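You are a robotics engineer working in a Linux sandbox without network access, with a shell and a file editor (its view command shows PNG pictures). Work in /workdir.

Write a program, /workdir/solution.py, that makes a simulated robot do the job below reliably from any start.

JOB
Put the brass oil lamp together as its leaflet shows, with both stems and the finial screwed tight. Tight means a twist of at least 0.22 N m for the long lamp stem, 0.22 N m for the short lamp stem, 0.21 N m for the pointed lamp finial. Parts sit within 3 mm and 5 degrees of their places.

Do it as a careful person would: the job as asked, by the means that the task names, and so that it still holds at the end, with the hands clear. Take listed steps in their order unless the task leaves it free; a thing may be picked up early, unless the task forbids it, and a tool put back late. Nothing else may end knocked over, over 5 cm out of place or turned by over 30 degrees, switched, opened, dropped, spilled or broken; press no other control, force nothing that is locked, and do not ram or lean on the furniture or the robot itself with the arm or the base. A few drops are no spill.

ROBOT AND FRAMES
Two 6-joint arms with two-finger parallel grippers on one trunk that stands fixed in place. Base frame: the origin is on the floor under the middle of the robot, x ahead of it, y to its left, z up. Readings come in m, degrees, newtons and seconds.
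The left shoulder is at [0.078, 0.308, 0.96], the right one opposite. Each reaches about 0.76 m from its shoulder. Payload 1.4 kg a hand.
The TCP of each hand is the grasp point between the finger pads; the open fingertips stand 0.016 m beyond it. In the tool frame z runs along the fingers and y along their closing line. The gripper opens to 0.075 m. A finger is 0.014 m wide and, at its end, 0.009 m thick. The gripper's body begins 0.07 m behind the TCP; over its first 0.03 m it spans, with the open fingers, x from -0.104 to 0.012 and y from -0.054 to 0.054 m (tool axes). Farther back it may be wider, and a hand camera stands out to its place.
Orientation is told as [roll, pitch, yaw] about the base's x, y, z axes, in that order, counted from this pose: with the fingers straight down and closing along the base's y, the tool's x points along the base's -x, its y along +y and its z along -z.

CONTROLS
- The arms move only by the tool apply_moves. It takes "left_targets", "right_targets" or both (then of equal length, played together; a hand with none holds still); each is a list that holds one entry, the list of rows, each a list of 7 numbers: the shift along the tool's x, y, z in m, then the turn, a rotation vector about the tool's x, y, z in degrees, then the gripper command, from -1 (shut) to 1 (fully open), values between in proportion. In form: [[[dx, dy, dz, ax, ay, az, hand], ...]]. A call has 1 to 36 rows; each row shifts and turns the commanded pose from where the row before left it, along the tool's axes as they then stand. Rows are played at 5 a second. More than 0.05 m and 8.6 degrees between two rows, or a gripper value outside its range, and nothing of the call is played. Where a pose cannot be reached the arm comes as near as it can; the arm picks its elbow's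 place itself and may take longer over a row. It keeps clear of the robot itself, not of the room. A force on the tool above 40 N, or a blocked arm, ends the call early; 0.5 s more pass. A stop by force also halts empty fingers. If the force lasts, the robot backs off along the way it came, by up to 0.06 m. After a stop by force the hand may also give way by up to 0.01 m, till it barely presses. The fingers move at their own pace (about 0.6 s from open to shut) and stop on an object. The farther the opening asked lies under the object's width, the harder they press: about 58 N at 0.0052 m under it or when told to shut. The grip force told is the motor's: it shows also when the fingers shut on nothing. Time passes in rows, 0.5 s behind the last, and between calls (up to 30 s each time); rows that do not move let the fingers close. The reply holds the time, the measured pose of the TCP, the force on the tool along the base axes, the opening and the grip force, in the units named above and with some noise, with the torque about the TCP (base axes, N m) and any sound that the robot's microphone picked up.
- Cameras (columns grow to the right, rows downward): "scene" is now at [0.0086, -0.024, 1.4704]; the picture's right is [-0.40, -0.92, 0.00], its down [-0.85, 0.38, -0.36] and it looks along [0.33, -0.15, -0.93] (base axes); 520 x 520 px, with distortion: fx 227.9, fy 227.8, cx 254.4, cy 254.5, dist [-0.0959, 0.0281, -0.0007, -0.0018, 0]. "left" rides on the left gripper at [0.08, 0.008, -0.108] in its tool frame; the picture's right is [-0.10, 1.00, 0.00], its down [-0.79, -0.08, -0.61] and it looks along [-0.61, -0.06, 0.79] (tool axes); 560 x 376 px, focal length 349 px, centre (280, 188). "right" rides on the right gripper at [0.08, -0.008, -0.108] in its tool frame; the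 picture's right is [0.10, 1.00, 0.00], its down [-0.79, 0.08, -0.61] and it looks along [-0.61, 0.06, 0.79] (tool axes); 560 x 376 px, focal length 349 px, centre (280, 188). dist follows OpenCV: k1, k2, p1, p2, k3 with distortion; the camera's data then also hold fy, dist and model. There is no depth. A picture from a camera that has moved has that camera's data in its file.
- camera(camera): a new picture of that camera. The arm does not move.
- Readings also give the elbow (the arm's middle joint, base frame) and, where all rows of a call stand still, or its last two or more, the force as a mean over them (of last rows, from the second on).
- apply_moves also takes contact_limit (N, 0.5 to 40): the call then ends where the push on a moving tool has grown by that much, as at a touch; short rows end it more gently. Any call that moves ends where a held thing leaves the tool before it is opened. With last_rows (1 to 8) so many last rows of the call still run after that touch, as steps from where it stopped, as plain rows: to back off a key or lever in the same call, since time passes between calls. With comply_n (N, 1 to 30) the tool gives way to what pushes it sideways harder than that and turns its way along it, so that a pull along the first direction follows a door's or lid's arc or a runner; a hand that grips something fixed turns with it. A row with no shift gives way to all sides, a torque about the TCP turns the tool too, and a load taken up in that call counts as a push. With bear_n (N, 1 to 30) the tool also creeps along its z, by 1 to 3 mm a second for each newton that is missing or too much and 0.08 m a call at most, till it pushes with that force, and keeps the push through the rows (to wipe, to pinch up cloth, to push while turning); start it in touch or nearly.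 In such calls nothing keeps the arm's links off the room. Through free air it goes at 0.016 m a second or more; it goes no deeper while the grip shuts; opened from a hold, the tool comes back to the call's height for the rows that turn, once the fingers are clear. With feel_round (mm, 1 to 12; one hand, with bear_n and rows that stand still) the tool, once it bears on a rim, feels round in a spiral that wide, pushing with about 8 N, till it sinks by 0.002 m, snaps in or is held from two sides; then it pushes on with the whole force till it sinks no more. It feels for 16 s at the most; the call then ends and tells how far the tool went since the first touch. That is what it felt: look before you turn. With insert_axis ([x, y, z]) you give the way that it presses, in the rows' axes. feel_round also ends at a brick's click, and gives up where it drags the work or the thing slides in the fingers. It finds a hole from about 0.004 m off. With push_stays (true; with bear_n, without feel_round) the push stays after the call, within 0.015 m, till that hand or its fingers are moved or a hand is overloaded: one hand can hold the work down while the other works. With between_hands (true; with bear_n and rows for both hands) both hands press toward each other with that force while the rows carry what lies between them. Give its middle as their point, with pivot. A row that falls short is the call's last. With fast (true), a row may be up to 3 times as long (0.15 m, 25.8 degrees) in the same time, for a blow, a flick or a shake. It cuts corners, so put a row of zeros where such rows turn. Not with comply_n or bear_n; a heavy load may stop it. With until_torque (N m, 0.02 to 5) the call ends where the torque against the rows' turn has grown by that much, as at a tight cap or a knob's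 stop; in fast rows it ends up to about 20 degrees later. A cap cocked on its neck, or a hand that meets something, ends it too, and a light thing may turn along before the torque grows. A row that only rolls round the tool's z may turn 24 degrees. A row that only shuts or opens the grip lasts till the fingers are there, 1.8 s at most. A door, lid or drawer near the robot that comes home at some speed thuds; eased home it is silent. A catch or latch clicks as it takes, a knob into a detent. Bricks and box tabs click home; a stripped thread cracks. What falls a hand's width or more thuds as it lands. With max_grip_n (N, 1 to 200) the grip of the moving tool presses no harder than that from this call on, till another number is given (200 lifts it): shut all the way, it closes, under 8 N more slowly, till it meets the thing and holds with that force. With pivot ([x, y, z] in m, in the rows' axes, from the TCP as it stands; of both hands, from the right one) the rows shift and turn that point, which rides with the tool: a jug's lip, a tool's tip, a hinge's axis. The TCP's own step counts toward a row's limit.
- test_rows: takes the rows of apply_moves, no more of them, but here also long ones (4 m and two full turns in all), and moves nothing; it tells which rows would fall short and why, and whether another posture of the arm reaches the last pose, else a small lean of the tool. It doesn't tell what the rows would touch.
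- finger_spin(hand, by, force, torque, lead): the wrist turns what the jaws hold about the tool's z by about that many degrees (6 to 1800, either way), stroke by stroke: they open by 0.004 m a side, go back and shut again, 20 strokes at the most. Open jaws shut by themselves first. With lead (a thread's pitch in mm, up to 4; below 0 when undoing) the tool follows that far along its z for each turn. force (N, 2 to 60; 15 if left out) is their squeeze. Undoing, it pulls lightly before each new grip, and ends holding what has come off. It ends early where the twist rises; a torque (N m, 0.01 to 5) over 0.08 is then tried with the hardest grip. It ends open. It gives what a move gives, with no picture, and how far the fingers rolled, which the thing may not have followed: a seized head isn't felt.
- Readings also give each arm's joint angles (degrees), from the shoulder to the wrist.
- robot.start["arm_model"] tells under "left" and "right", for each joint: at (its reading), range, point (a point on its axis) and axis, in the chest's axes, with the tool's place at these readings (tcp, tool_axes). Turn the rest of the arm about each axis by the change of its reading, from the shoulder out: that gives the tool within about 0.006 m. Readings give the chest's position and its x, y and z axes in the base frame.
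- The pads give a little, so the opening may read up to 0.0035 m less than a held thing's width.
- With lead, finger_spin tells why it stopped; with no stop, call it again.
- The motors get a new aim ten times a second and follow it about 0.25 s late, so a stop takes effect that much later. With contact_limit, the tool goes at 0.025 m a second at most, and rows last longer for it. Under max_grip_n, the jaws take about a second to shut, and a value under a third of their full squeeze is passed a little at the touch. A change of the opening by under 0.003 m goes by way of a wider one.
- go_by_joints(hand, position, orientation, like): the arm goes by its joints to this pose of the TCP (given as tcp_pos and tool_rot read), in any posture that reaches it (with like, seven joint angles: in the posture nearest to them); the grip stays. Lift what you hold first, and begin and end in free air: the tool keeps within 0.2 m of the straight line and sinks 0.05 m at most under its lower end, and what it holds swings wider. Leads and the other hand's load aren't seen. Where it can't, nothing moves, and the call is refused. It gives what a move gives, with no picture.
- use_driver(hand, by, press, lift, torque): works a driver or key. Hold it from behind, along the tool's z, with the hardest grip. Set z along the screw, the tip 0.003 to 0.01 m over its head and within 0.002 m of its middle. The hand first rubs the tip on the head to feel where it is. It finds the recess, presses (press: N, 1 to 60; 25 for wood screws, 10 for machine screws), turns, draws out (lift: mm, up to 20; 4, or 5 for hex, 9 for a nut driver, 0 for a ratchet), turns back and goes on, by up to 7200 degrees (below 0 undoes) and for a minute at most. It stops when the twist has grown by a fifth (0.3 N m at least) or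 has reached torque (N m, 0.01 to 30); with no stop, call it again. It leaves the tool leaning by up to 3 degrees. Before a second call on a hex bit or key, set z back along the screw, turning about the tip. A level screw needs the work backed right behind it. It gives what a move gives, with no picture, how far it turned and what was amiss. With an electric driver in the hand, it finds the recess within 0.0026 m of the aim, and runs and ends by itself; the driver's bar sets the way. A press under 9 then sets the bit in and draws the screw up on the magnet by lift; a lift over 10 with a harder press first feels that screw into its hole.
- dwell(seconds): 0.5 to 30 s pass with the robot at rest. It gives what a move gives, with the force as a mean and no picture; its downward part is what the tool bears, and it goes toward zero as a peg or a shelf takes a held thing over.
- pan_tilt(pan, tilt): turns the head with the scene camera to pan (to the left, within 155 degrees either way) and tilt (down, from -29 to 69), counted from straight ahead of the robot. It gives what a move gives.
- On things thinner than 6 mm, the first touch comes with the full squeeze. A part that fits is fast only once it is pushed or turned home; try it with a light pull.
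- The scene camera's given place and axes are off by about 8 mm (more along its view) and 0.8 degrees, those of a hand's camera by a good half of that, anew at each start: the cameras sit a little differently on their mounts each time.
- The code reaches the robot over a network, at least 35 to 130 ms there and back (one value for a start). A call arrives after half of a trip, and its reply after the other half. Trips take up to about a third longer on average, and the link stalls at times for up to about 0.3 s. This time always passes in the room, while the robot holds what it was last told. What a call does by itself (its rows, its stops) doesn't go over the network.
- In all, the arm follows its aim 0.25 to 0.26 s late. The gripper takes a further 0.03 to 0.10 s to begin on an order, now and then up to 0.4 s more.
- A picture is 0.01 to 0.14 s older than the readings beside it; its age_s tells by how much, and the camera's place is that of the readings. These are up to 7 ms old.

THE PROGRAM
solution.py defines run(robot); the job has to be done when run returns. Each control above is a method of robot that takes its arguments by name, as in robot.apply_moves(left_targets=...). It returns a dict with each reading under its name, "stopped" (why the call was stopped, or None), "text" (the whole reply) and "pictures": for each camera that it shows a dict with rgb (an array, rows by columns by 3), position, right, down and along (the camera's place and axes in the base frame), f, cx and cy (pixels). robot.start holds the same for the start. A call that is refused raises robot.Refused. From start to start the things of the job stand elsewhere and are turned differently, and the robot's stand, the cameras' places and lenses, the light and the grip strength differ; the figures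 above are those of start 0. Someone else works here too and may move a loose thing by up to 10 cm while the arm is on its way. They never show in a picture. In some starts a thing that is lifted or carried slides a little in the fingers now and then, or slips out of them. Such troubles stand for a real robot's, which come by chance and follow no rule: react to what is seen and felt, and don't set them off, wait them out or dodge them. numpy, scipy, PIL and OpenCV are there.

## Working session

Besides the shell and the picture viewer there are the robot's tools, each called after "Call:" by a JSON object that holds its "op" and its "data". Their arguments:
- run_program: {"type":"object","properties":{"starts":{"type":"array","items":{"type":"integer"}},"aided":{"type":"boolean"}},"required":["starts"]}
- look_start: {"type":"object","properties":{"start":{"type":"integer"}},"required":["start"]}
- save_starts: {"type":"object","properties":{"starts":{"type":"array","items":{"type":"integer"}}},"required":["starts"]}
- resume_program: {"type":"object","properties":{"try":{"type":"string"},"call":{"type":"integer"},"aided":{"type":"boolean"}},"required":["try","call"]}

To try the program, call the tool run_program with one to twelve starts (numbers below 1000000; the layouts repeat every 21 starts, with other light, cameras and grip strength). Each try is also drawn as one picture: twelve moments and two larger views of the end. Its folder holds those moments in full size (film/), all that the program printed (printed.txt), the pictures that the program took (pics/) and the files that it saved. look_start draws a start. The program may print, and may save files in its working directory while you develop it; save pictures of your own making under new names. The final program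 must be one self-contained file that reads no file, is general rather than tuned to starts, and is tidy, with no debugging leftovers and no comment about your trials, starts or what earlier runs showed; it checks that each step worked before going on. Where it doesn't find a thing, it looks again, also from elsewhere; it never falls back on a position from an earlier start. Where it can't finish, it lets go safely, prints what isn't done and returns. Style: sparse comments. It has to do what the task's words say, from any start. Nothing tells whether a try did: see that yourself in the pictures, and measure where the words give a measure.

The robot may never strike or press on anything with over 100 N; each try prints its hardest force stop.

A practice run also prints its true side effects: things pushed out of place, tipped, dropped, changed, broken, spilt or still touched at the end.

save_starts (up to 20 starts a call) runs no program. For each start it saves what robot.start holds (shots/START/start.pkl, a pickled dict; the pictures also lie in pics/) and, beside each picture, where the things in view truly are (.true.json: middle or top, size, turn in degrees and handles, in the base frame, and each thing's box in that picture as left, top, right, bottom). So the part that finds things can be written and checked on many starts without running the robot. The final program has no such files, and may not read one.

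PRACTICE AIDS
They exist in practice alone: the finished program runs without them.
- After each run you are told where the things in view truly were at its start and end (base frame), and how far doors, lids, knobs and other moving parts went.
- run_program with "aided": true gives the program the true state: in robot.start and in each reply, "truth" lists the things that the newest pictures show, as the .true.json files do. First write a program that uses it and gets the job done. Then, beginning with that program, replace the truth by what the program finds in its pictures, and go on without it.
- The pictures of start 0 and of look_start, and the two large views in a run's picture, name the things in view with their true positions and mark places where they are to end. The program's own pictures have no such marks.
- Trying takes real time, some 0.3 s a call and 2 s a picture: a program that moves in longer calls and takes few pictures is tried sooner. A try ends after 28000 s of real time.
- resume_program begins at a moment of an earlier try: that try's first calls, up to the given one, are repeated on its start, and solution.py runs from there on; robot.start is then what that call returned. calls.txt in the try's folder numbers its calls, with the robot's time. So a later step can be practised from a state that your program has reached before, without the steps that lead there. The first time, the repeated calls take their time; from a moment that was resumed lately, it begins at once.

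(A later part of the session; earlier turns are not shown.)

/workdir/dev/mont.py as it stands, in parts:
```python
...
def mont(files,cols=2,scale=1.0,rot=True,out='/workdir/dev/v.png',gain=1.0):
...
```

Call:
{"op": "run_program", "data": {"starts": [110,111,112,113,114,115,116,117,118,119]}}

```text
start 110: the program ran to its end; ended at 964 s after 534 calls; force stops 0; side effects: none; picture: runs/036_start110/film.png
truly, at the start (base frame, m): lamp foot middle [0.467, -0.173, 0.773], turned -124.0 degrees; round drip dish middle [0.632, -0.098, 0.744], turned -39.0 degrees; ribbed lamp bead middle [0.463, 0.127, 0.745], turned -98.0 degrees; spouted oil dish middle [0.56, -0.306, 0.745], turned -48.0 degrees; long lamp stem middle [0.339, -0.134, 0.79], turned -125.0 degrees; short lamp stem middle [0.453, -0.016, 0.777], turned 73.0 degrees; pointed lamp finial middle [0.538, 0.005, 0.762], turned -133.0 degrees; red sweet box right inner wall middle [0.256, 0.126, 0.731], turned to 0.0 degrees (shut 90.0, open 0.0); red sweet box right wall top middle [0.231, 0.151, 0.731], turned to 0.0 degrees (shut 90.0, open 0.0); red sweet box right outer wall middle [0.206, 0.176, 0.731], turned to -0.0 degrees (shut 90.0, open 0.0); red sweet box right back ear middle [0.263, 0.247, 0.731], turned to 0.0 degrees (shut 90.0, open 0.0); red sweet box right lid wing middle [0.32, 0.319, 0.731], turned to 0.0 degrees (shut 90.0, open 0.0); red sweet box middle [0.117, 0.265, 0.731], turned -45.0 degrees; red sweet box back wall middle [0.181, 0.33, 0.731], turned to -0.0 degrees (shut 90.0, open 0.0); red sweet box lid middle [0.245, 0.394, 0.731], turned to -0.0 degrees (shut 90.0, open 0.0); leaflet middle [0.728, 0.104, 0.863], turned -47.0 degrees
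truly, at the end (base frame, m): lamp foot middle [0.467, -0.173, 0.773], turned -125.0 degrees; round drip dish middle [0.468, -0.173, 0.79], turned -35.0 degrees; ribbed lamp bead middle [0.468, -0.174, 0.897], turned -129.0 degrees; spouted oil dish middle [0.465, -0.178, 0.979], turned -35.0 degrees; long lamp stem middle [0.467, -0.173, 0.864], turned 21.0 degrees; short lamp stem middle [0.467, -0.173, 0.959], turned -148.0 degrees; pointed lamp finial middle [0.467, -0.173, 1.026], turned -172.0 degrees; red sweet box left lid wing middle [0.17, 0.469, 0.731], turned to 0.0 degrees (shut 90.0, open 0.0); red sweet box lid middle [0.245, 0.394, 0.731], turned to -0.0 degrees (shut 90.0, open 0.0); red sweet box tuck flap middle [0.306, 0.454, 0.731], turned to -0.0 degrees (shut 90.0, open 0.0); red sweet box back wall middle [0.181, 0.33, 0.731], turned to -0.0 degrees (shut 90.0, open 0.0); red sweet box right lid wing middle [0.32, 0.319, 0.731], turned to 0.0 degrees (shut 90.0, open 0.0); red sweet box middle [0.117, 0.265, 0.731], turned -45.0 degrees; red sweet box right back ear middle [0.263, 0.247, 0.731], turned to 0.0 degrees (shut 90.0, open 0.0); leaflet middle [0.059, 0.773, 0.863], turned -45.0 degrees; red sweet box right outer wall middle [0.206, 0.176, 0.731], turned to -0.0 degrees (shut 90.0, open 0.0)
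truly, parts that move: red sweet box right inner wall turns from 90 (shut) to 0 (open) degrees: 0 at the start, 0 to 0 on the way, 0 at the end; red sweet box right wall top turns from 90 (shut) to 0 (open) degrees: 0 at the start, 0 to 0 on the way, 0 at the end; red sweet box right outer wall turns from 90 (shut) to 0 (open) degrees: -0 at the start, -0 to -0 on the way, -0 at the end; red sweet box right back ear turns from 90 (shut) to 0 (open) degrees: 0 at the start, 0 to 0 on the way, 0 at the end; red sweet box right lid wing turns from 90 (shut) to 0 (open) degrees: 0 at the start, 0 to 0 on the way, 0 at the end; red sweet box back wall turns from 90 (shut) to 0 (open) degrees: -0 at the start, -0 to -0 on the way, -0 at the end; red sweet box lid turns from 90 (shut) to 0 (open) degrees: -0 at the start, -0 to -0 on the way, -0 at the end; red sweet box tuck flap turns from 90 (shut) to 0 (open) degrees: -0 at the start, -0 to -0 on the way, -0 at the end
The lamp is put together.

start 111: the program ran to its end; ended at 939 s after 537 calls; force stops 0; side effects: none; picture: runs/036_start111/film.png
truly, at the start (base frame, m): lamp foot middle [0.483, -0.103, 0.773], turned -126.0 degrees; round drip dish middle [0.671, -0.162, 0.744], turned -50.0 degrees; ribbed lamp bead middle [0.494, 0.088, 0.745], turned -156.0 degrees; spouted oil dish middle [0.578, -0.305, 0.745], turned -77.0 degrees; long lamp stem middle [0.307, -0.054, 0.79], turned 43.0 degrees; short lamp stem middle [0.418, -0.002, 0.777], turned 156.0 degrees; pointed lamp finial middle [0.343, -0.128, 0.762], turned -64.0 degrees; red sweet box right inner wall middle [0.256, 0.126, 0.731], turned to 0.0 degrees (shut 90.0, open 0.0); red sweet box right wall top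 middle [0.231, 0.151, 0.731], turned to 0.0 degrees (shut 90.0, open 0.0); red sweet box right outer wall middle [0.206, 0.176, 0.731], turned to -0.0 degrees (shut 90.0, open 0.0); red sweet box right back ear middle [0.263, 0.247, 0.731], turned to 0.0 degrees (shut 90.0, open 0.0); red sweet box right lid wing middle [0.32, 0.319, 0.731], turned to 0.0 degrees (shut 90.0, open 0.0); red sweet box middle [0.117, 0.265, 0.731], turned -45.0 degrees; red sweet box back wall middle [0.181, 0.33, 0.731], turned to -0.0 degrees (shut 90.0, open 0.0); red sweet box lid middle [0.245, 0.393, 0.731], turned to -0.0 degrees (shut 90.0, open 0.0); leaflet middle [0.71, 0.137, 0.863], turned -45.0 degrees
truly, at the end (base frame, m): lamp foot middle [0.483, -0.103, 0.773], turned -126.0 degrees; round drip dish middle [0.483, -0.103, 0.79], turned -38.0 degrees; ribbed lamp bead middle [0.484, -0.103, 0.897], turned -163.0 degrees; spouted oil dish middle [0.479, -0.106, 0.979], turned -58.0 degrees; long lamp stem middle [0.483, -0.103, 0.864], turned -179.0 degrees; short lamp stem middle [0.483, -0.103, 0.959], turned -51.0 degrees; pointed lamp finial middle [0.483, -0.103, 1.026], turned -97.0 degrees; red sweet box left lid wing middle [0.17, 0.469, 0.731], turned to 0.0 degrees (shut 90.0, open 0.0); red sweet box lid middle [0.245, 0.393, 0.731], turned to -0.0 degrees (shut 90.0, open 0.0); red sweet box tuck flap middle [0.306, 0.454, 0.731], turned to -0.0 degrees (shut 90.0, open 0.0); red sweet box back wall middle [0.181, 0.33, 0.731], turned to -0.0 degrees (shut 90.0, open 0.0); fennel candy box middle [-0.042, 0.587, 0.739], turned -40.0 degrees; leaflet middle [0.059, 0.773, 0.863], turned -45.0 degrees; red sweet box right lid wing middle [0.32, 0.319,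 0.731], turned to 0.0 degrees (shut 90.0, open 0.0); red sweet box middle [0.117, 0.265, 0.731], turned -45.0 degrees; red sweet box right back ear middle [0.263, 0.247, 0.731], turned to 0.0 degrees (shut 90.0, open 0.0)
truly, parts that move: red sweet box right inner wall turns from 90 (shut) to 0 (open) degrees: 0 at the start, 0 to 0 on the way, 0 at the end; red sweet box right wall top turns from 90 (shut) to 0 (open) degrees: 0 at the start, 0 to 0 on the way, 0 at the end; red sweet box right outer wall turns from 90 (shut) to 0 (open) degrees: -0 at the start, -0 to -0 on the way, -0 at the end; red sweet box right back ear turns from 90 (shut) to 0 (open) degrees: 0 at the start, 0 to 0 on the way, 0 at the end; red sweet box right lid wing turns from 90 (shut) to 0 (open) degrees: 0 at the start, 0 to 0 on the way, 0 at the end; red sweet box back wall turns from 90 (shut) to 0 (open) degrees: -0 at the start, -0 to -0 on the way, -0 at the end; red sweet box lid turns from 90 (shut) to 0 (open) degrees: -0 at the start, -0 to -0 on the way, -0 at the end; red sweet box tuck flap turns from 90 (shut) to 0 (open) degrees: -0 at the start, -0 to -0 on the way, -0 at the end
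The lamp is put together.

start 112: the program ran to its end; ended at 1004 s after 551 calls; force stops 0; side effects: none; picture: runs/036_start112/film.png
truly, at the start (base frame, m): lamp foot middle [0.467, 0.007, 0.773], turned -45.0 degrees; round drip dish middle [0.655, -0.037, 0.744], turned -43.0 degrees; ribbed lamp bead middle [0.357, 0.224, 0.745], turned -21.0 degrees; spouted oil dish middle [0.533, -0.145, 0.745], turned -2.0 degrees; long lamp stem middle [0.34, 0.024, 0.79], turned -28.0 degrees; short lamp stem middle [0.548, 0.116, 0.777], turned -85.0 degrees; pointed lamp finial middle [0.43, 0.271, 0.762], turned 147.0 degrees; red sweet box right inner wall middle [0.256, 0.267, 0.731], turned to 0.0 degrees (shut 90.0, open 0.0); red sweet box right wall top middle [0.231, 0.292, 0.731], turned to 0.0 degrees (shut 90.0, open 0.0); red sweet box right back ear middle [0.263, 0.388, 0.731], turned to 0.0 degrees (shut 90.0, open 0.0); red sweet box right outer wall middle [0.206, 0.318, 0.731], turned to -0.0 degrees (shut 90.0, open 0.0); red sweet box right lid wing middle [0.32, 0.46, 0.731], turned to 0.0 degrees (shut 90.0, open 0.0); leaflet middle [0.661, 0.301, 0.863], turned -41.0 degrees; red sweet box back wall middle [0.181, 0.471, 0.731], turned to -0.0 degrees (shut 90.0, open 0.0); red sweet box lid middle [0.245, 0.535, 0.731], turned to -0.0 degrees (shut 90.0, open 0.0); red sweet box middle [0.117, 0.407, 0.731], turned -45.0 degrees
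truly, at the end (base frame, m): lamp foot middle [0.432, 0.082, 0.773], turned -47.0 degrees; round drip dish middle [0.433, 0.082, 0.79], turned -24.0 degrees; ribbed lamp bead middle [0.432, 0.083, 0.897], turned -38.0 degrees; spouted oil dish middle [0.433, 0.079, 0.979], turned 9.0 degrees; long lamp stem middle [0.432, 0.082, 0.864], turned 128.0 degrees; short lamp stem middle [0.432, 0.082, 0.959], turned 55.0 degrees; pointed lamp finial middle [0.432, 0.082, 1.026], turned 109.0 degrees; red sweet box back wall middle [0.181, 0.471, 0.731], turned to -0.0 degrees (shut 90.0, open 0.0); red sweet box lid middle [0.245, 0.535, 0.731], turned to -0.0 degrees (shut 90.0, open 0.0); red sweet box middle [0.117, 0.407, 0.731], turned -45.0 degrees; red sweet box left lid wing middle [0.17, 0.61, 0.731], turned to 0.0 degrees (shut 90.0, open 0.0); red sweet box right back ear middle [0.263, 0.388, 0.731], turned to 0.0 degrees (shut 90.0, open 0.0); red sweet box right lid wing middle [0.32, 0.46, 0.731], turned to 0.0 degrees (shut 90.0, open 0.0); red sweet box left outer wall middle [0.027, 0.496, 0.731], turned to -0.0 degrees (shut 90.0, open 0.0); red sweet box tuck flap middle [0.306, 0.596, 0.731], turned to -0.0 degrees (shut 90.0, open 0.0); red sweet box right outer wall middle [0.206, 0.318, 0.731], turned to -0.0 degrees (shut 90.0, open 0.0)
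truly, parts that move: red sweet box right inner wall turns from 90 (shut) to 0 (open) degrees: 0 at the start, 0 to 0 on the way, 0 at the end; red sweet box right wall top turns from 90 (shut) to 0 (open) degrees: 0 at the start, 0 to 0 on the way, 0 at the end; red sweet box right back ear turns from 90 (shut) to 0 (open) degrees: 0 at the start, 0 to 0 on the way, 0 at the end; red sweet box right outer wall turns from 90 (shut) to 0 (open) degrees: -0 at the start, -0 to -0 on the way, -0 at the end; red sweet box right lid wing turns from 90 (shut) to 0 (open) degrees: 0 at the start, 0 to 0 on the way, 0 at the end; red sweet box back wall turns from 90 (shut) to 0 (open) degrees: -0 at the start, -0 to -0 on the way, -0 at the end; red sweet box lid turns from 90 (shut) to 0 (open) degrees: -0 at the start, -0 to -0 on the way, -0 at the end; red sweet box left back ear turns from 90 (shut) to 0 (open) degrees: 0 at the start, 0 to 0 on the way, 0 at the end
The lamp is put together.

start 113: the program ran to its end; ended at 1016 s after 564 calls; force stops 0; side effects: none; picture: runs/036_start113/film.png
truly, at the start (base frame, m): lamp foot middle [0.484, -0.108, 0.773], turned -64.0 degrees; round drip dish middle [0.676, -0.035, 0.744], turned -133.0 degrees; ribbed lamp bead middle [0.597, 0.086, 0.745], turned -28.0 degrees; spouted oil dish middle [0.613, -0.219, 0.745], turned 37.0 degrees; long lamp stem middle [0.298, 0.011, 0.79], turned -11.0 degrees; short lamp stem middle [0.39, 0.006, 0.777], turned 105.0 degrees; pointed lamp finial middle [0.349, 0.058, 0.762], turned 77.0 degrees; red sweet box right inner wall middle [0.291, 0.161, 0.731], turned to 0.0 degrees (shut 90.0, open 0.0); red sweet box right wall top middle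 [0.266, 0.186, 0.731], turned to 0.0 degrees (shut 90.0, open 0.0); red sweet box right outer wall middle [0.241, 0.211, 0.731], turned to -0.0 degrees (shut 90.0, open 0.0); red sweet box right front ear middle [0.17, 0.155, 0.731], turned to -0.0 degrees (shut 90.0, open 0.0); red sweet box right back ear middle [0.298, 0.282, 0.731], turned to 0.0 degrees (shut 90.0, open 0.0); red sweet box right lid wing middle [0.356, 0.354, 0.731], turned to 0.0 degrees (shut 90.0, open 0.0); red sweet box middle [0.152, 0.301, 0.731], turned -45.0 degrees; red sweet box back wall middle [0.217, 0.365, 0.731], turned to -0.0 degrees (shut 90.0, open 0.0); red sweet box lid middle [0.28, 0.429, 0.731], turned to -0.0 degrees (shut 90.0, open 0.0)
truly, at the end (base frame, m): lamp foot middle [0.547, -0.098, 0.773], turned -69.0 degrees; round drip dish middle [0.547, -0.098, 0.79], turned -102.0 degrees; ribbed lamp bead middle [0.547, -0.098, 0.897], turned -48.0 degrees; spouted oil dish middle [0.549, -0.102, 0.979], turned 33.0 degrees; long lamp stem middle [0.547, -0.098, 0.864], turned 124.0 degrees; short lamp stem middle [0.547, -0.098, 0.959], turned -128.0 degrees; pointed lamp finial middle [0.547, -0.098, 1.026], turned 16.0 degrees; red sweet box left lid wing middle [0.206, 0.504, 0.731], turned to 0.0 degrees (shut 90.0, open 0.0); red sweet box lid middle [0.28, 0.429, 0.731], turned to -0.0 degrees (shut 90.0, open 0.0); red sweet box back wall middle [0.217, 0.365, 0.731], turned to -0.0 degrees (shut 90.0, open 0.0); red sweet box tuck flap middle [0.341, 0.49, 0.731], turned to -0.0 degrees (shut 90.0, open 0.0); red sweet box middle [0.152, 0.301, 0.731], turned -45.0 degrees; fennel candy box middle [-0.007, 0.622, 0.739], turned -40.0 degrees; red sweet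 box right lid wing middle [0.356, 0.354, 0.731], turned to 0.0 degrees (shut 90.0, open 0.0); red sweet box right back ear middle [0.298, 0.282, 0.731], turned to 0.0 degrees (shut 90.0, open 0.0); coconut fudge bar middle [-0.078, 0.552, 0.738], turned -44.0 degrees
truly, parts that move: red sweet box right inner wall turns from 90 (shut) to 0 (open) degrees: 0 at the start, 0 to 0 on the way, 0 at the end; red sweet box right wall top turns from 90 (shut) to 0 (open) degrees: 0 at the start, 0 to 0 on the way, 0 at the end; red sweet box right outer wall turns from 90 (shut) to 0 (open) degrees: -0 at the start, -0 to -0 on the way, -0 at the end; red sweet box right front ear turns from 90 (shut) to 0 (open) degrees: -0 at the start, -0 to -0 on the way, -0 at the end; red sweet box right back ear turns from 90 (shut) to 0 (open) degrees: 0 at the start, 0 to 0 on the way, 0 at the end; red sweet box right lid wing turns from 90 (shut) to 0 (open) degrees: 0 at the start, 0 to 0 on the way, 0 at the end; red sweet box back wall turns from 90 (shut) to 0 (open) degrees: -0 at the start, -0 to -0 on the way, -0 at the end; red sweet box lid turns from 90 (shut) to 0 (open) degrees: -0 at the start, -0 to -0 on the way, -0 at the end
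The lamp is put together.

start 114: the program ran to its end; ended at 864 s after 470 calls; force stops 0; side effects: none; picture: runs/036_start114/film.png
truly, at the start (base frame, m): lamp foot middle [0.464, -0.186, 0.773], turned 45.0 degrees; round drip dish middle [0.694, -0.151, 0.744], turned 80.0 degrees; ribbed lamp bead middle [0.504, -0.048, 0.745], turned -64.0 degrees; spouted oil dish middle [0.576, -0.291, 0.745], turned -60.0 degrees; long lamp stem middle [0.44, 0.113, 0.79], turned -11.0 degrees; short lamp stem middle [0.379, -0.05, 0.777], turned -163.0 degrees; pointed lamp finial middle [0.559, -0.092, 0.762], turned -28.0 degrees; red sweet box right inner wall middle [0.256, 0.126, 0.731], turned to 0.0 degrees (shut 90.0, open 0.0); red sweet box right wall top middle [0.231, 0.151, 0.731], turned to 0.0 degrees (shut 90.0, open 0.0); red sweet box right outer wall middle [0.206, 0.176, 0.731], turned to -0.0 degrees (shut 90.0, open 0.0); red sweet box right back ear middle [0.263, 0.247, 0.731], turned to 0.0 degrees (shut 90.0, open 0.0); red sweet box middle [0.117, 0.265, 0.731], turned -45.0 degrees; red sweet box right lid wing middle [0.32, 0.319, 0.731], turned to 0.0 degrees (shut 90.0, open 0.0); red sweet box back wall middle [0.181, 0.33, 0.731], turned to -0.0 degrees (shut 90.0, open 0.0); red sweet box lid middle [0.245, 0.393, 0.731], turned to -0.0 degrees (shut 90.0, open 0.0)
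truly, at the end (base frame, m): lamp foot middle [0.464, -0.186, 0.773], turned 45.0 degrees; round drip dish middle [0.464, -0.186, 0.79], turned 87.0 degrees; ribbed lamp bead middle [0.464, -0.186, 0.897], turned -65.0 degrees; spouted oil dish middle [0.461, -0.19, 0.979], turned -47.0 degrees; long lamp stem middle [0.464, -0.186, 0.864], turned 125.0 degrees; short lamp stem middle [0.464, -0.186, 0.959], turned -19.0 degrees; pointed lamp finial middle [0.464, -0.186, 1.026], turned 8.0 degrees; red sweet box left lid wing middle [0.17, 0.469, 0.731], turned to 0.0 degrees (shut 90.0, open 0.0); red sweet box lid middle [0.245, 0.393, 0.731], turned to -0.0 degrees (shut 90.0, open 0.0); red sweet box tuck flap middle [0.306, 0.454, 0.731], turned to -0.0 degrees (shut 90.0, open 0.0); red sweet box back wall middle [0.181, 0.33, 0.731], turned to -0.0 degrees (shut 90.0, open 0.0); red sweet box right lid wing middle [0.32, 0.319, 0.731], turned to 0.0 degrees (shut 90.0, open 0.0); fennel candy box middle [-0.042, 0.587, 0.739], turned -40.0 degrees; red sweet box middle [0.117, 0.265, 0.731], turned -45.0 degrees; leaflet middle [0.059, 0.773, 0.863], turned -45.0 degrees; red sweet box right back ear middle [0.263, 0.247, 0.731], turned to 0.0 degrees (shut 90.0, open 0.0)
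truly, parts that move: red sweet box right inner wall turns from 90 (shut) to 0 (open) degrees: 0 at the start, 0 to 0 on the way, 0 at the end; red sweet box right wall top turns from 90 (shut) to 0 (open) degrees: 0 at the start, 0 to 0 on the way, 0 at the end; red sweet box right outer wall turns from 90 (shut) to 0 (open) degrees: -0 at the start, -0 to -0 on the way, -0 at the end; red sweet box right back ear turns from 90 (shut) to 0 (open) degrees: 0 at the start, 0 to 0 on the way, 0 at the end; red sweet box right lid wing turns from 90 (shut) to 0 (open) degrees: 0 at the start, 0 to 0 on the way, 0 at the end; red sweet box back wall turns from 90 (shut) to 0 (open) degrees: -0 at the start, -0 to -0 on the way, -0 at the end; red sweet box lid turns from 90 (shut) to 0 (open) degrees: -0 at the start, -0 to -0 on the way, -0 at the end; red sweet box tuck flap turns from 90 (shut) to 0 (open) degrees: -0 at the start, -0 to -0 on the way, -0 at the end
The lamp is put together.

start 115: the program ran to its end; ended at 974 s after 553 calls; force stops 0; side effects: none; picture: runs/036_start115/film.png
truly, at the start (base frame, m): lamp foot middle [0.466, -0.058, 0.773], turned -47.0 degrees; round drip dish middle [0.649, -0.115, 0.744], turned -33.0 degrees; ribbed lamp bead middle [0.367, -0.131, 0.745], turned 29.0 degrees; spouted oil dish middle [0.613, -0.302, 0.745], turned 43.0 degrees; long lamp stem middle [0.562, -0.212, 0.79], turned 26.0 degrees; short lamp stem middle [0.414, 0.113, 0.777], turned 42.0 degrees; pointed lamp finial middle [0.39, 0.027, 0.762], turned -80.0 degrees; red sweet box tuck flap middle [0.306, 0.454, 0.731], turned to -0.0 degrees (shut 90.0, open 0.0); red sweet box lid middle [0.245, 0.393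, 0.731], turned to -0.0 degrees (shut 90.0, open 0.0); red sweet box right lid wing middle [0.32, 0.319, 0.731], turned to 0.0 degrees (shut 90.0, open 0.0); red sweet box left lid wing middle [0.17, 0.469, 0.731], turned to 0.0 degrees (shut 90.0, open 0.0); red sweet box back wall middle [0.181, 0.33, 0.731], turned to -0.0 degrees (shut 90.0, open 0.0); red sweet box right back ear middle [0.263, 0.247, 0.731], turned to 0.0 degrees (shut 90.0, open 0.0); red sweet box middle [0.117, 0.265, 0.731], turned -45.0 degrees; red sweet box right outer wall middle [0.206, 0.176, 0.731], turned to -0.0 degrees (shut 90.0, open 0.0); red sweet box right wall top middle [0.231, 0.151, 0.731], turned to 0.0 degrees (shut 90.0, open 0.0)
truly, at the end (base frame, m): lamp foot middle [0.466, -0.058, 0.773], turned -47.0 degrees; round drip dish middle [0.466, -0.058, 0.79], turned -20.0 degrees; ribbed lamp bead middle [0.466, -0.058, 0.897], turned 25.0 degrees; spouted oil dish middle [0.47, -0.06, 0.979], turned 61.0 degrees; long lamp stem middle [0.466, -0.058, 0.864], turned -150.0 degrees; short lamp stem middle [0.466, -0.058, 0.959], turned -179.0 degrees; pointed lamp finial middle [0.466, -0.058, 1.026], turned -65.0 degrees; red sweet box left lid wing middle [0.17, 0.469, 0.731], turned to 0.0 degrees (shut 90.0, open 0.0); red sweet box lid middle [0.245, 0.393, 0.731], turned to -0.0 degrees (shut 90.0, open 0.0); red sweet box tuck flap middle [0.306, 0.454, 0.731], turned to -0.0 degrees (shut 90.0, open 0.0); red sweet box back wall middle [0.181, 0.33, 0.731], turned to -0.0 degrees (shut 90.0, open 0.0); red sweet box right lid wing middle [0.32, 0.319, 0.731], turned to 0.0 degrees (shut 90.0, open 0.0); red sweet box middle [0.117, 0.265, 0.731], turned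 -45.0 degrees; red sweet box right back ear middle [0.263, 0.247, 0.731], turned to 0.0 degrees (shut 90.0, open 0.0); leaflet middle [0.059, 0.773, 0.863], turned -45.0 degrees; red sweet box right outer wall middle [0.206, 0.176, 0.731], turned to -0.0 degrees (shut 90.0, open 0.0)
truly, parts that move: red sweet box tuck flap turns from 90 (shut) to 0 (open) degrees: -0 at the start, -0 to -0 on the way, -0 at the end; red sweet box lid turns from 90 (shut) to 0 (open) degrees: -0 at the start, -0 to -0 on the way, -0 at the end; red sweet box right lid wing turns from 90 (shut) to 0 (open) degrees: 0 at the start, 0 to 0 on the way, 0 at the end; red sweet box left lid wing turns from 90 (shut) to 0 (open) degrees: 0 at the start, 0 to 0 on the way, 0 at the end; red sweet box back wall turns from 90 (shut) to 0 (open) degrees: -0 at the start, -0 to -0 on the way, -0 at the end; red sweet box right back ear turns from 90 (shut) to 0 (open) degrees: 0 at the start, 0 to 0 on the way, 0 at the end; red sweet box right outer wall turns from 90 (shut) to 0 (open) degrees: -0 at the start, -0 to -0 on the way, -0 at the end; red sweet box right wall top turns from 90 (shut) to 0 (open) degrees: 0 at the start, 0 to 0 on the way, 0 at the end
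The lamp is put together.

start 116: the program ran to its end; ended at 1048 s after 563 calls; force stops 0; side effects: none; picture: runs/036_start116/film.png
truly, at the start (base frame, m): lamp foot middle [0.459, -0.011, 0.773], turned -179.0 degrees; round drip dish middle [0.732, -0.054, 0.744], turned -46.0 degrees; ribbed lamp bead middle [0.362, 0.094, 0.745], turned 30.0 degrees; spouted oil dish middle [0.638, -0.168, 0.745], turned -148.0 degrees; long lamp stem middle [0.503, 0.208, 0.79], turned -178.0 degrees; short lamp stem middle [0.583, 0.125, 0.777], turned -22.0 degrees; pointed lamp finial middle [0.512, -0.157, 0.762], turned -39.0 degrees; red sweet box back wall middle [0.217, 0.436, 0.731], turned to -0.0 degrees (shut 90.0, open 0.0); red sweet box lid middle [0.28, 0.5, 0.731], turned to -0.0 degrees (shut 90.0, open 0.0); red sweet box right lid wing middle [0.356, 0.425, 0.731], turned to 0.0 degrees (shut 90.0, open 0.0); red sweet box right back ear middle [0.298, 0.353, 0.731], turned to 0.0 degrees (shut 90.0, open 0.0); red sweet box left lid wing middle [0.206, 0.575, 0.731], turned to 0.0 degrees (shut 90.0, open 0.0); red sweet box tuck flap middle [0.341, 0.56, 0.731], turned to -0.0 degrees (shut 90.0, open 0.0); red sweet box middle [0.152, 0.371, 0.731], turned -45.0 degrees; red sweet box right outer wall middle [0.241, 0.282, 0.731], turned to -0.0 degrees (shut 90.0, open 0.0); red sweet box right wall top middle [0.266, 0.257, 0.731], turned to 0.0 degrees (shut 90.0, open 0.0)
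truly, at the end (base frame, m): lamp foot middle [0.459, -0.012, 0.773], turned -179.0 degrees; round drip dish middle [0.459, -0.011, 0.79], turned -25.0 degrees; ribbed lamp bead middle [0.459, -0.012, 0.897], turned 31.0 degrees; spouted oil dish middle [0.455, -0.009, 0.979], turned -128.0 degrees; long lamp stem middle [0.459, -0.012, 0.864], turned -42.0 degrees; short lamp stem middle [0.459, -0.012, 0.959], turned 103.0 degrees; pointed lamp finial middle [0.459, -0.012, 1.026], turned -45.0 degrees; red sweet box left back ear middle [0.134, 0.517, 0.731], turned to 0.0 degrees (shut 90.0, open 0.0); red sweet box back wall middle [0.217, 0.436, 0.731], turned to -0.0 degrees (shut 90.0, open 0.0); red sweet box left lid wing middle [0.206, 0.575, 0.731], turned to 0.0 degrees (shut 90.0, open 0.0); red sweet box lid middle [0.28, 0.5, 0.731], turned to -0.0 degrees (shut 90.0, open 0.0); red sweet box middle [0.152, 0.371, 0.731], turned -45.0 degrees; red sweet box left inner wall middle [0.013, 0.511, 0.731], turned to 0.0 degrees (shut 90.0, open 0.0); red sweet box tuck flap middle [0.341, 0.56, 0.731], turned to -0.0 degrees (shut 90.0, open 0.0); red sweet box right back ear middle [0.298, 0.353, 0.731], turned to 0.0 degrees (shut 90.0, open 0.0); red sweet box right lid wing middle [0.356, 0.425, 0.731], turned to 0.0 degrees (shut 90.0, open 0.0)
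truly, parts that move: red sweet box back wall turns from 90 (shut) to 0 (open) degrees: -0 at the start, -0 to -0 on the way, -0 at the end; red sweet box lid turns from 90 (shut) to 0 (open) degrees: -0 at the start, -0 to -0 on the way, -0 at the end; red sweet box right lid wing turns from 90 (shut) to 0 (open) degrees: 0 at the start, 0 to 0 on the way, 0 at the end; red sweet box right back ear turns from 90 (shut) to 0 (open) degrees: 0 at the start, 0 to 0 on the way, 0 at the end; red sweet box left lid wing turns from 90 (shut) to 0 (open) degrees: 0 at the start, 0 to 0 on the way, 0 at the end; red sweet box tuck flap turns from 90 (shut) to 0 (open) degrees: -0 at the start, -0 to -0 on the way, -0 at the end; red sweet box right outer wall turns from 90 (shut) to 0 (open) degrees: -0 at the start, -0 to -0 on the way, -0 at the end; red sweet box right wall top turns from 90 (shut) to 0 (open) degrees: 0 at the start, 0 to 0 on the way, 0 at the end
The lamp is put together.

start 117: the program ran to its end; ended at 936 s after 518 calls; force stops 0; side effects: none; picture: runs/036_start117/film.png
truly, at the start (base frame, m): lamp foot middle [0.485, -0.175, 0.773], turned -41.0 degrees; round drip dish middle [0.692, -0.136, 0.744], turned 49.0 degrees; ribbed lamp bead middle [0.402, 0.071, 0.745], turned -141.0 degrees; spouted oil dish middle [0.588, -0.293, 0.745], turned -24.0 degrees; long lamp stem middle [0.338, 0.02, 0.79], turned 7.0 degrees; short lamp stem middle [0.357, -0.082, 0.777], turned -122.0 degrees; pointed lamp finial middle [0.539, 0.008, 0.762], turned 101.0 degrees; red sweet box tuck flap middle [0.341, 0.419, 0.731], turned to -0.0 degrees (shut 90.0, open 0.0); red sweet box left lid wing middle [0.206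, 0.434, 0.731], turned to 0.0 degrees (shut 90.0, open 0.0); red sweet box lid middle [0.28, 0.358, 0.731], turned to -0.0 degrees (shut 90.0, open 0.0); red sweet box back wall middle [0.217, 0.295, 0.731], turned to -0.0 degrees (shut 90.0, open 0.0); red sweet box right lid wing middle [0.356, 0.283, 0.731], turned to 0.0 degrees (shut 90.0, open 0.0); red sweet box right back ear middle [0.298, 0.211, 0.731], turned to 0.0 degrees (shut 90.0, open 0.0); red sweet box middle [0.152, 0.23, 0.731], turned -45.0 degrees; leaflet middle [0.095, 0.738, 0.863], turned -45.0 degrees; fennel candy box middle [-0.007, 0.552, 0.739], turned -40.0 degrees
truly, at the end (base frame, m): lamp foot middle [0.485, -0.175, 0.773], turned -42.0 degrees; round drip dish middle [0.484, -0.175, 0.79], turned 45.0 degrees; ribbed lamp bead middle [0.485, -0.175, 0.897], turned 177.0 degrees; spouted oil dish middle [0.484, -0.179, 0.979], turned -23.0 degrees; long lamp stem middle [0.485, -0.175, 0.864], turned 138.0 degrees; short lamp stem middle [0.485, -0.175, 0.959], turned 17.0 degrees; pointed lamp finial middle [0.485, -0.175, 1.026], turned 64.0 degrees; red sweet box left lid wing middle [0.206, 0.434, 0.731], turned to 0.0 degrees (shut 90.0, open 0.0); red sweet box lid middle [0.28, 0.358, 0.731], turned to -0.0 degrees (shut 90.0, open 0.0); leaflet middle [0.095, 0.738, 0.863], turned -45.0 degrees; red sweet box tuck flap middle [0.341, 0.419, 0.731], turned to -0.0 degrees (shut 90.0, open 0.0); fennel candy box middle [-0.007, 0.552, 0.739], turned -40.0 degrees; red sweet box back wall middle [0.217, 0.295, 0.731], turned to -0.0 degrees (shut 90.0, open 0.0); coconut fudge bar middle [-0.078, 0.481, 0.738], turned -44.0 degrees; red sweet box middle [0.152, 0.23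, 0.731], turned -45.0 degrees; red sweet box right lid wing middle [0.356, 0.283, 0.731], turned to 0.0 degrees (shut 90.0, open 0.0)
truly, parts that move: red sweet box tuck flap turns from 90 (shut) to 0 (open) degrees: -0 at the start, -0 to -0 on the way, -0 at the end; red sweet box left lid wing turns from 90 (shut) to 0 (open) degrees: 0 at the start, 0 to 0 on the way, 0 at the end; red sweet box lid turns from 90 (shut) to 0 (open) degrees: -0 at the start, -0 to -0 on the way, -0 at the end; red sweet box back wall turns from 90 (shut) to 0 (open) degrees: -0 at the start, -0 to -0 on the way, -0 at the end; red sweet box right lid wing turns from 90 (shut) to 0 (open) degrees: 0 at the start, 0 to 0 on the way, 0 at the end; red sweet box right back ear turns from 90 (shut) to 0 (open) degrees: 0 at the start, 0 to 0 on the way, 0 at the end; red sweet box left back ear turns from 90 (shut) to 0 (open) degrees: 0 at the start, 0 to 0 on the way, 0 at the end; red sweet box right inner wall turns from 90 (shut) to 0 (open) degrees: 0 at the start, 0 to 0 on the way, 0 at the end
The lamp is put together.

start 118: the program ran to its end; ended at 940 s after 517 calls; force stops 0; side effects: none; picture: runs/036_start118/film.png
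truly, at the start (base frame, m): lamp foot middle [0.496, -0.141, 0.773], turned 7.0 degrees; round drip dish middle [0.714, -0.104, 0.744], turned -47.0 degrees; ribbed lamp bead middle [0.543, 0.047, 0.745], turned -147.0 degrees; spouted oil dish middle [0.63, -0.251, 0.745], turned -127.0 degrees; long lamp stem middle [0.489, 0.12, 0.79], turned -50.0 degrees; short lamp stem middle [0.371, -0.002, 0.777], turned -43.0 degrees; pointed lamp finial middle [0.581, -0.018, 0.762], turned 78.0 degrees; red sweet box right inner wall middle [0.291, 0.161, 0.731], turned to 0.0 degrees (shut 90.0, open 0.0); red sweet box right wall top middle [0.266, 0.186, 0.731], turned to 0.0 degrees (shut 90.0, open 0.0); red sweet box right outer wall middle [0.241, 0.211, 0.731], turned to -0.0 degrees (shut 90.0, open 0.0); red sweet box right front ear middle [0.17, 0.155, 0.731], turned to -0.0 degrees (shut 90.0, open 0.0); red sweet box right back ear middle [0.298, 0.282, 0.731], turned to 0.0 degrees (shut 90.0, open 0.0); red sweet box right lid wing middle [0.356, 0.354, 0.731], turned to 0.0 degrees (shut 90.0, open 0.0); red sweet box middle [0.152, 0.301, 0.731], turned -45.0 degrees; red sweet box back wall middle [0.217, 0.365, 0.731], turned to -0.0 degrees (shut 90.0, open 0.0); red sweet box lid middle [0.28, 0.429, 0.731], turned to -0.0 degrees (shut 90.0, open 0.0)
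truly, at the end (base frame, m): lamp foot middle [0.496, -0.141, 0.773], turned 6.0 degrees; round drip dish middle [0.495, -0.14, 0.79], turned -50.0 degrees; ribbed lamp bead middle [0.496, -0.141, 0.897], turned -162.0 degrees; spouted oil dish middle [0.492, -0.138, 0.979], turned -120.0 degrees; long lamp stem middle [0.496, -0.141, 0.864], turned 81.0 degrees; short lamp stem middle [0.496, -0.141, 0.959], turned 91.0 degrees; pointed lamp finial middle [0.496, -0.141, 1.026], turned 73.0 degrees; red sweet box left lid wing middle [0.206, 0.504, 0.731], turned to 0.0 degrees (shut 90.0, open 0.0); red sweet box lid middle [0.28, 0.429, 0.731], turned to -0.0 degrees (shut 90.0, open 0.0); red sweet box back wall middle [0.217, 0.365, 0.731], turned to -0.0 degrees (shut 90.0, open 0.0); red sweet box tuck flap middle [0.341, 0.49, 0.731], turned to -0.0 degrees (shut 90.0, open 0.0); red sweet box middle [0.152, 0.301, 0.731], turned -45.0 degrees; red sweet box right lid wing middle [0.356, 0.354, 0.731], turned to 0.0 degrees (shut 90.0, open 0.0); red sweet box right back ear middle [0.298, 0.282, 0.731], turned to 0.0 degrees (shut 90.0, open 0.0); fennel candy box middle [-0.007, 0.622, 0.739], turned -40.0 degrees; coconut fudge bar middle [-0.078, 0.552, 0.738], turned -44.0 degrees
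truly, parts that move: red sweet box right inner wall turns from 90 (shut) to 0 (open) degrees: 0 at the start, 0 to 0 on the way, 0 at the end; red sweet box right wall top turns from 90 (shut) to 0 (open) degrees: 0 at the start, 0 to 0 on the way, 0 at the end; red sweet box right outer wall turns from 90 (shut) to 0 (open) degrees: -0 at the start, -0 to -0 on the way, -0 at the end; red sweet box right front ear turns from 90 (shut) to 0 (open) degrees: -0 at the start, -0 to -0 on the way, -0 at the end; red sweet box right back ear turns from 90 (shut) to 0 (open) degrees: 0 at the start, 0 to 0 on the way, 0 at the end; red sweet box right lid wing turns from 90 (shut) to 0 (open) degrees: 0 at the start, 0 to 0 on the way, 0 at the end; red sweet box back wall turns from 90 (shut) to 0 (open) degrees: -0 at the start, -0 to -0 on the way, -0 at the end; red sweet box lid turns from 90 (shut) to 0 (open) degrees: -0 at the start, -0 to -0 on the way, -0 at the end
The lamp is put together.

start 119: the program ran to its end; ended at 972 s after 536 calls; force stops 0; side effects: none; picture: runs/036_start119/film.png
truly, at the start (base frame, m): lamp foot middle [0.529, -0.156, 0.773], turned -29.0 degrees; round drip dish middle [0.765, -0.137, 0.744], turned -147.0 degrees; ribbed lamp bead middle [0.566, 0.047, 0.745], turned 50.0 degrees; spouted oil dish middle [0.643, -0.274, 0.745], turned -56.0 degrees; long lamp stem middle [0.347, 0.007, 0.79], turned -160.0 degrees; short lamp stem middle [0.453, -0.006, 0.777], turned -37.0 degrees; pointed lamp finial middle [0.426, 0.094, 0.762], turned 119.0 degrees; red sweet box left lid wing middle [0.241, 0.469, 0.731], turned to 0.0 degrees (shut 90.0, open 0.0); red sweet box lid middle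 [0.316, 0.393, 0.731], turned to -0.0 degrees (shut 90.0, open 0.0); red sweet box tuck flap middle [0.377, 0.454, 0.731], turned to -0.0 degrees (shut 90.0, open 0.0); red sweet box left back ear middle [0.169, 0.411, 0.731], turned to 0.0 degrees (shut 90.0, open 0.0); red sweet box back wall middle [0.252, 0.33, 0.731], turned to -0.0 degrees (shut 90.0, open 0.0); red sweet box right lid wing middle [0.391, 0.319, 0.731], turned to 0.0 degrees (shut 90.0, open 0.0); red sweet box middle [0.187, 0.265, 0.731], turned -45.0 degrees; red sweet box right back ear middle [0.333, 0.247, 0.731], turned to 0.0 degrees (shut 90.0, open 0.0); red sweet box right outer wall middle [0.276, 0.176, 0.731], turned to -0.0 degrees (shut 90.0, open 0.0)
truly, at the end (base frame, m): lamp foot middle [0.529, -0.157, 0.773], turned -29.0 degrees; round drip dish middle [0.528, -0.156, 0.79], turned -118.0 degrees; ribbed lamp bead middle [0.528, -0.156, 0.897], turned 22.0 degrees; spouted oil dish middle [0.526, -0.159, 0.979], turned -41.0 degrees; long lamp stem middle [0.529, -0.157, 0.864], turned -25.0 degrees; short lamp stem middle [0.529, -0.157, 0.959], turned 105.0 degrees; pointed lamp finial middle [0.529, -0.157, 1.026], turned 71.0 degrees; red sweet box left lid wing middle [0.241, 0.469, 0.731], turned to 0.0 degrees (shut 90.0, open 0.0); red sweet box left back ear middle [0.169, 0.411, 0.731], turned to 0.0 degrees (shut 90.0, open 0.0); red sweet box lid middle [0.316, 0.393, 0.731], turned to -0.0 degrees (shut 90.0, open 0.0); red sweet box back wall middle [0.252, 0.33, 0.731], turned to -0.0 degrees (shut 90.0, open 0.0); fennel candy box middle [0.028, 0.587, 0.739], turned -40.0 degrees; red sweet box tuck flap middle [0.377, 0.454, 0.731], turned to -0.0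 degrees (shut 90.0, open 0.0); red sweet box middle [0.187, 0.265, 0.731], turned -45.0 degrees; leaflet middle [0.13, 0.773, 0.863], turned -45.0 degrees; red sweet box right lid wing middle [0.391, 0.319, 0.731], turned to 0.0 degrees (shut 90.0, open 0.0)
truly, parts that move: red sweet box left lid wing turns from 90 (shut) to 0 (open) degrees: 0 at the start, 0 to 0 on the way, 0 at the end; red sweet box lid turns from 90 (shut) to 0 (open) degrees: -0 at the start, -0 to -0 on the way, -0 at the end; red sweet box tuck flap turns from 90 (shut) to 0 (open) degrees: -0 at the start, -0 to -0 on the way, -0 at the end; red sweet box left back ear turns from 90 (shut) to 0 (open) degrees: 0 at the start, 0 to 0 on the way, 0 at the end; red sweet box back wall turns from 90 (shut) to 0 (open) degrees: -0 at the start, -0 to -0 on the way, -0 at the end; red sweet box right lid wing turns from 90 (shut) to 0 (open) degrees: 0 at the start, 0 to 0 on the way, 0 at the end; red sweet box right back ear turns from 90 (shut) to 0 (open) degrees: 0 at the start, 0 to 0 on the way, 0 at the end; red sweet box right outer wall turns from 90 (shut) to 0 (open) degrees: -0 at the start, -0 to -0 on the way, -0 at the end
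The lamp is put together.
```

```bash
cd /workdir/runs; cp ../solution.py ../dev/final_v2.py; ls 036_start110; sed -n '1,3p;28,34p;140,150p' 036_start110/calls.txt | cut -c1-260; for d in 036_*; do echo $d $(grep -c -i -E "left the tool" $d/calls.txt) $(grep -c -i -E "thud|crack" $d/calls.txt) $(grep -c pan_tilt $d/calls.txt); done; ls 036_start110/pics | head -5; cat 036_start110/pics/$(ls 036_start110/pics | grep json | sed -n 30p)
```

```text
calls.txt
film
film.png
pics
printed.txt
solution.py
1 5.1 s apply_moves
2 8.3 s apply_moves
3 8.3 s camera
28 57.1 s apply_moves
29 58.3 s apply_moves
30 60.0 s apply_moves
31 61.1 s apply_moves
32 61.2 s camera
33 65.0 s apply_moves
34 65.0 s camera
140 254.0 s apply_moves
141 258.4 s apply_moves
142 258.4 s camera
143 260.9 s apply_moves
144 267.0 s apply_moves
145 268.1 s apply_moves
146 270.7 s apply_moves
147 270.8 s camera
148 272.3 s apply_moves
149 273.5 s apply_moves
150 274.7 s apply_moves
036_start110 0 0 0
036_start111 0 0 0
036_start112 0 0 0
036_start113 0 0 0
036_start114 0 0 0
036_start115 0 0 0
036_start116 0 0 0
036_start117 0 0 0
036_start118 0 0 0
036_start119 0 0 0
000_left.json
000_left.png
000_right.json
000_right.png
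000_scene.json
{"position": [0.2293, -0.2123, 0.8998], "right": [-0.6227, 0.7797, -0.0658], "down": [0.3391, 0.3447, 0.8754], "along": [0.7052, 0.5228, -0.4789], "f": 349.2, "cx": 280.0, "cy": 188.0, "age_s": 0.077}
```

View /workdir/runs/036_start112/film.png

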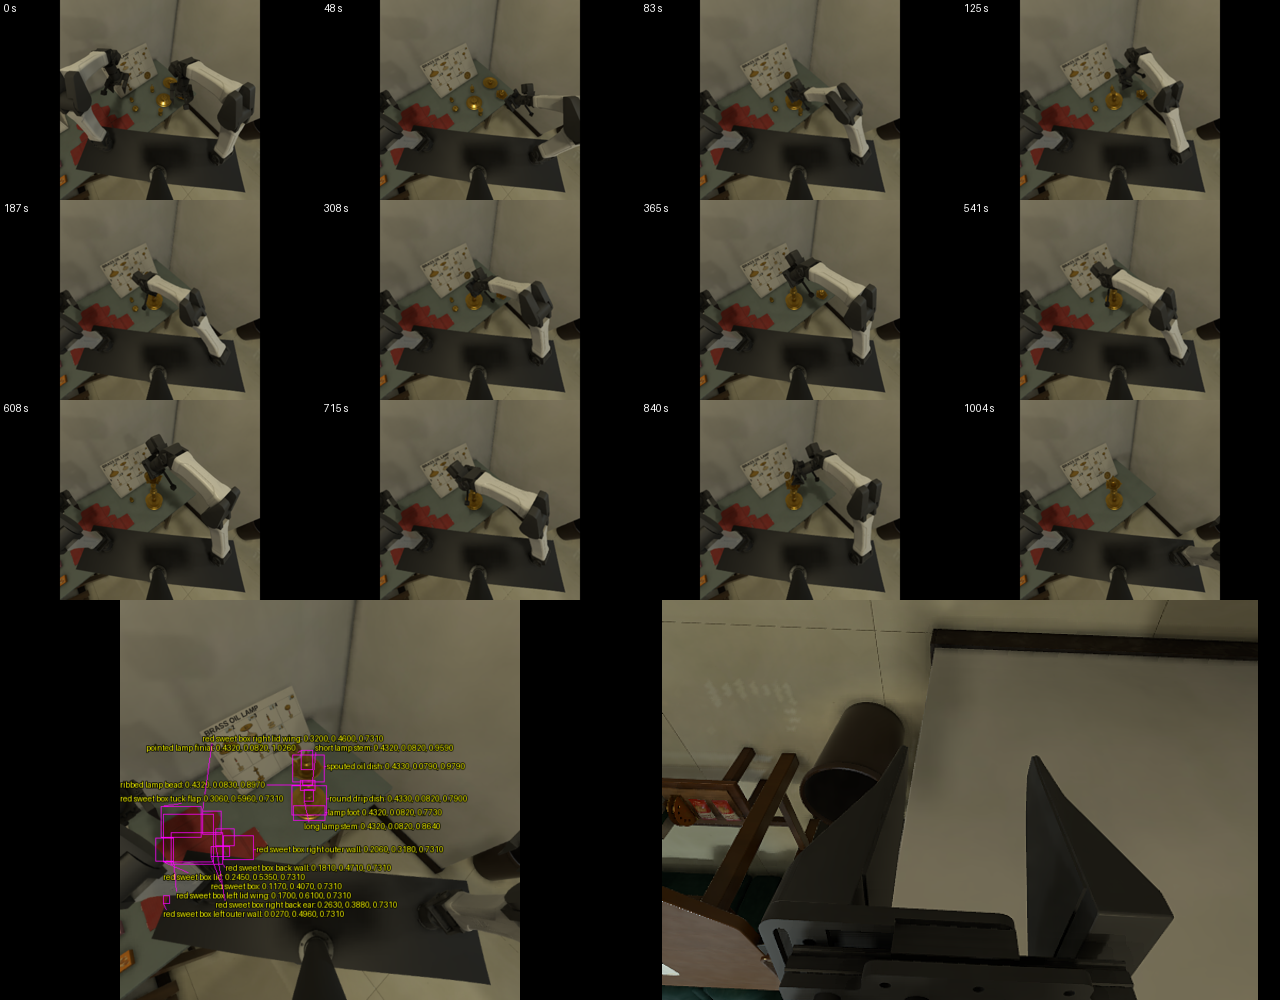

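```bash
cd /workdir/runs; for d in 036_*; do echo $d $(ls $d/pics | grep png | wc -l) scene: $(ls $d/pics | grep scene.png | cut -c1-3 | tr '\n' ' ') left: $(ls $d/pics | grep -c left.png); done; cat ../dev/mont.py
```

```text
036_start110 130 scene: 000 004 026 044 045 050 062 066 072 089 190 205 217 235 343 356 368 383 left: 1
036_start111 124 scene: 000 004 025 042 061 078 195 210 222 235 356 369 382 396 left: 1
036_start112 123 scene: 000 004 026 041 060 080 204 219 231 247 374 389 401 415 left: 1
036_start113 131 scene: 000 004 025 026 042 057 071 086 190 205 220 236 359 375 387 400 left: 1
036_start114 124 scene: 000 004 026 041 055 071 171 185 197 212 300 314 326 340 left: 1
036_start115 128 scene: 000 004 025 040 087 102 211 226 240 256 374 380 394 406 419 left: 1
036_start116 142 scene: 000 004 026 027 043 060 076 112 231 244 257 269 282 390 404 420 433 left: 90
036_start117 136 scene: 000 004 025 040 054 079 094 199 214 227 239 253 356 362 377 391 408 left: 1
036_start118 129 scene: 000 004 025 044 058 074 178 193 205 220 332 347 359 381 394 left: 1
036_start119 129 scene: 000 004 026 027 045 060 074 090 197 212 224 240 361 377 389 404 left: 1
import sys, cv2, numpy as np
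def mont(files,cols=2,scale=1.0,rot=True,out='/workdir/dev/v.png',gain=1.0):
    ims=[]
    for f in files:
        im=cv2.imread(f) if isinstance(f,str) else f
        if rot and im.shape[0]!=im.shape[1]: im=cv2.rotate(im,cv2.ROTATE_180)
        im=cv2.resize(im,None,fx=scale,fy=scale,interpolation=cv2.INTER_CUBIC)
        im=np.clip(im*gain,0,255).astype(np.uint8)
        if isinstance(f,str): cv2.putText(im,f.split('/')[-1][:-4],(3,14),0,0.5,(0,255,255),1)
        ims.append(im)
    h=max(i.shape[0] for i in ims);w=max(i.shape[1] for i in ims)
    ims=[np.pad(i,((0,h-i.shape[0]),(0,w-i.shape[1]),(0,0))) for i in ims]
    while len(ims)%cols: ims.append(np.zeros_like(ims[0]))
    cv2.imwrite(out,np.vstack([np.hstack(ims[i:i+cols]) for i in range(0,len(ims),cols)]))
if __name__=='__main__':
    mont(sys.argv[3:],int(sys.argv[1]),float(sys.argv[2]),gain=1.0 if sys.argv[3].endswith("jpg") else 1.4)
```

```bash
cd /workdir/dev; cat > m4.py <<'E'
import glob,sys,cv2,numpy as np
from mont import mont
def sel(s,a,b,run='036'):
    out=[]
    for f in sorted(glob.glob(f'/workdir/runs/{run}_start{s}/pics/*.png')):
        k=int(f.split('/')[-1][:3])
        if a<=k<=b and 'scene' not in f:
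            im=cv2.resize(cv2.rotate(cv2.imread(f),cv2.ROTATE_180),None,fx=.4,fy=.4,interpolation=cv2.INTER_AREA)
            im=np.clip(im*1.4,0,255).astype(np.uint8); cv2.putText(im,f'{s}:{k}',(2,12),0,0.45,(0,255,255),1); out.append(im)
    return out
if __name__=='__main__':
    ims=[]
    for a in sys.argv[2:]: ims+=sel(*map(int,a.split(':')),sys.argv[1])
    mont(ims,7,1.0,rot=False); print(len(ims))
E
python3 m4.py 036 110:26:90 115:40:87 115:374:394
```

```text
27
```

View /workdir/dev/v.png

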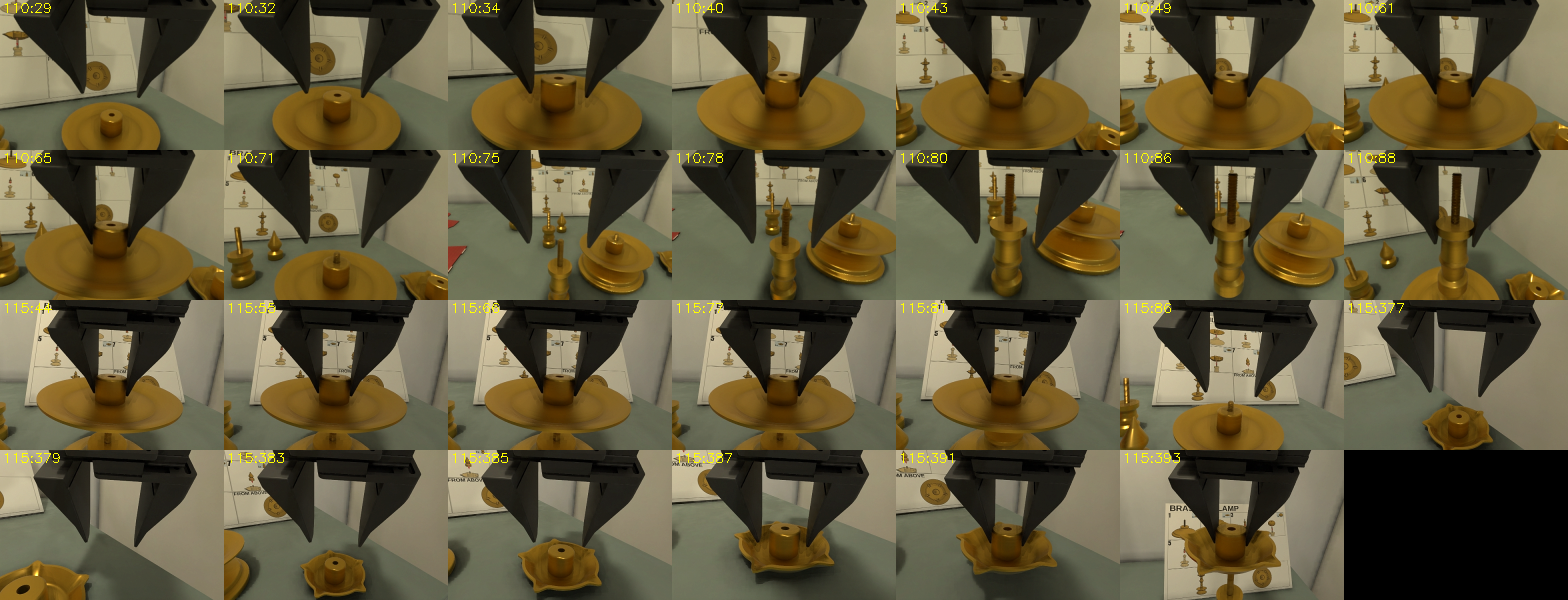

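```bash
cd /workdir/dev; python3 m4.py 036 116:244:283 117:54:80 117:227:254 117:356:378 118:359:395
```

```text
45
```

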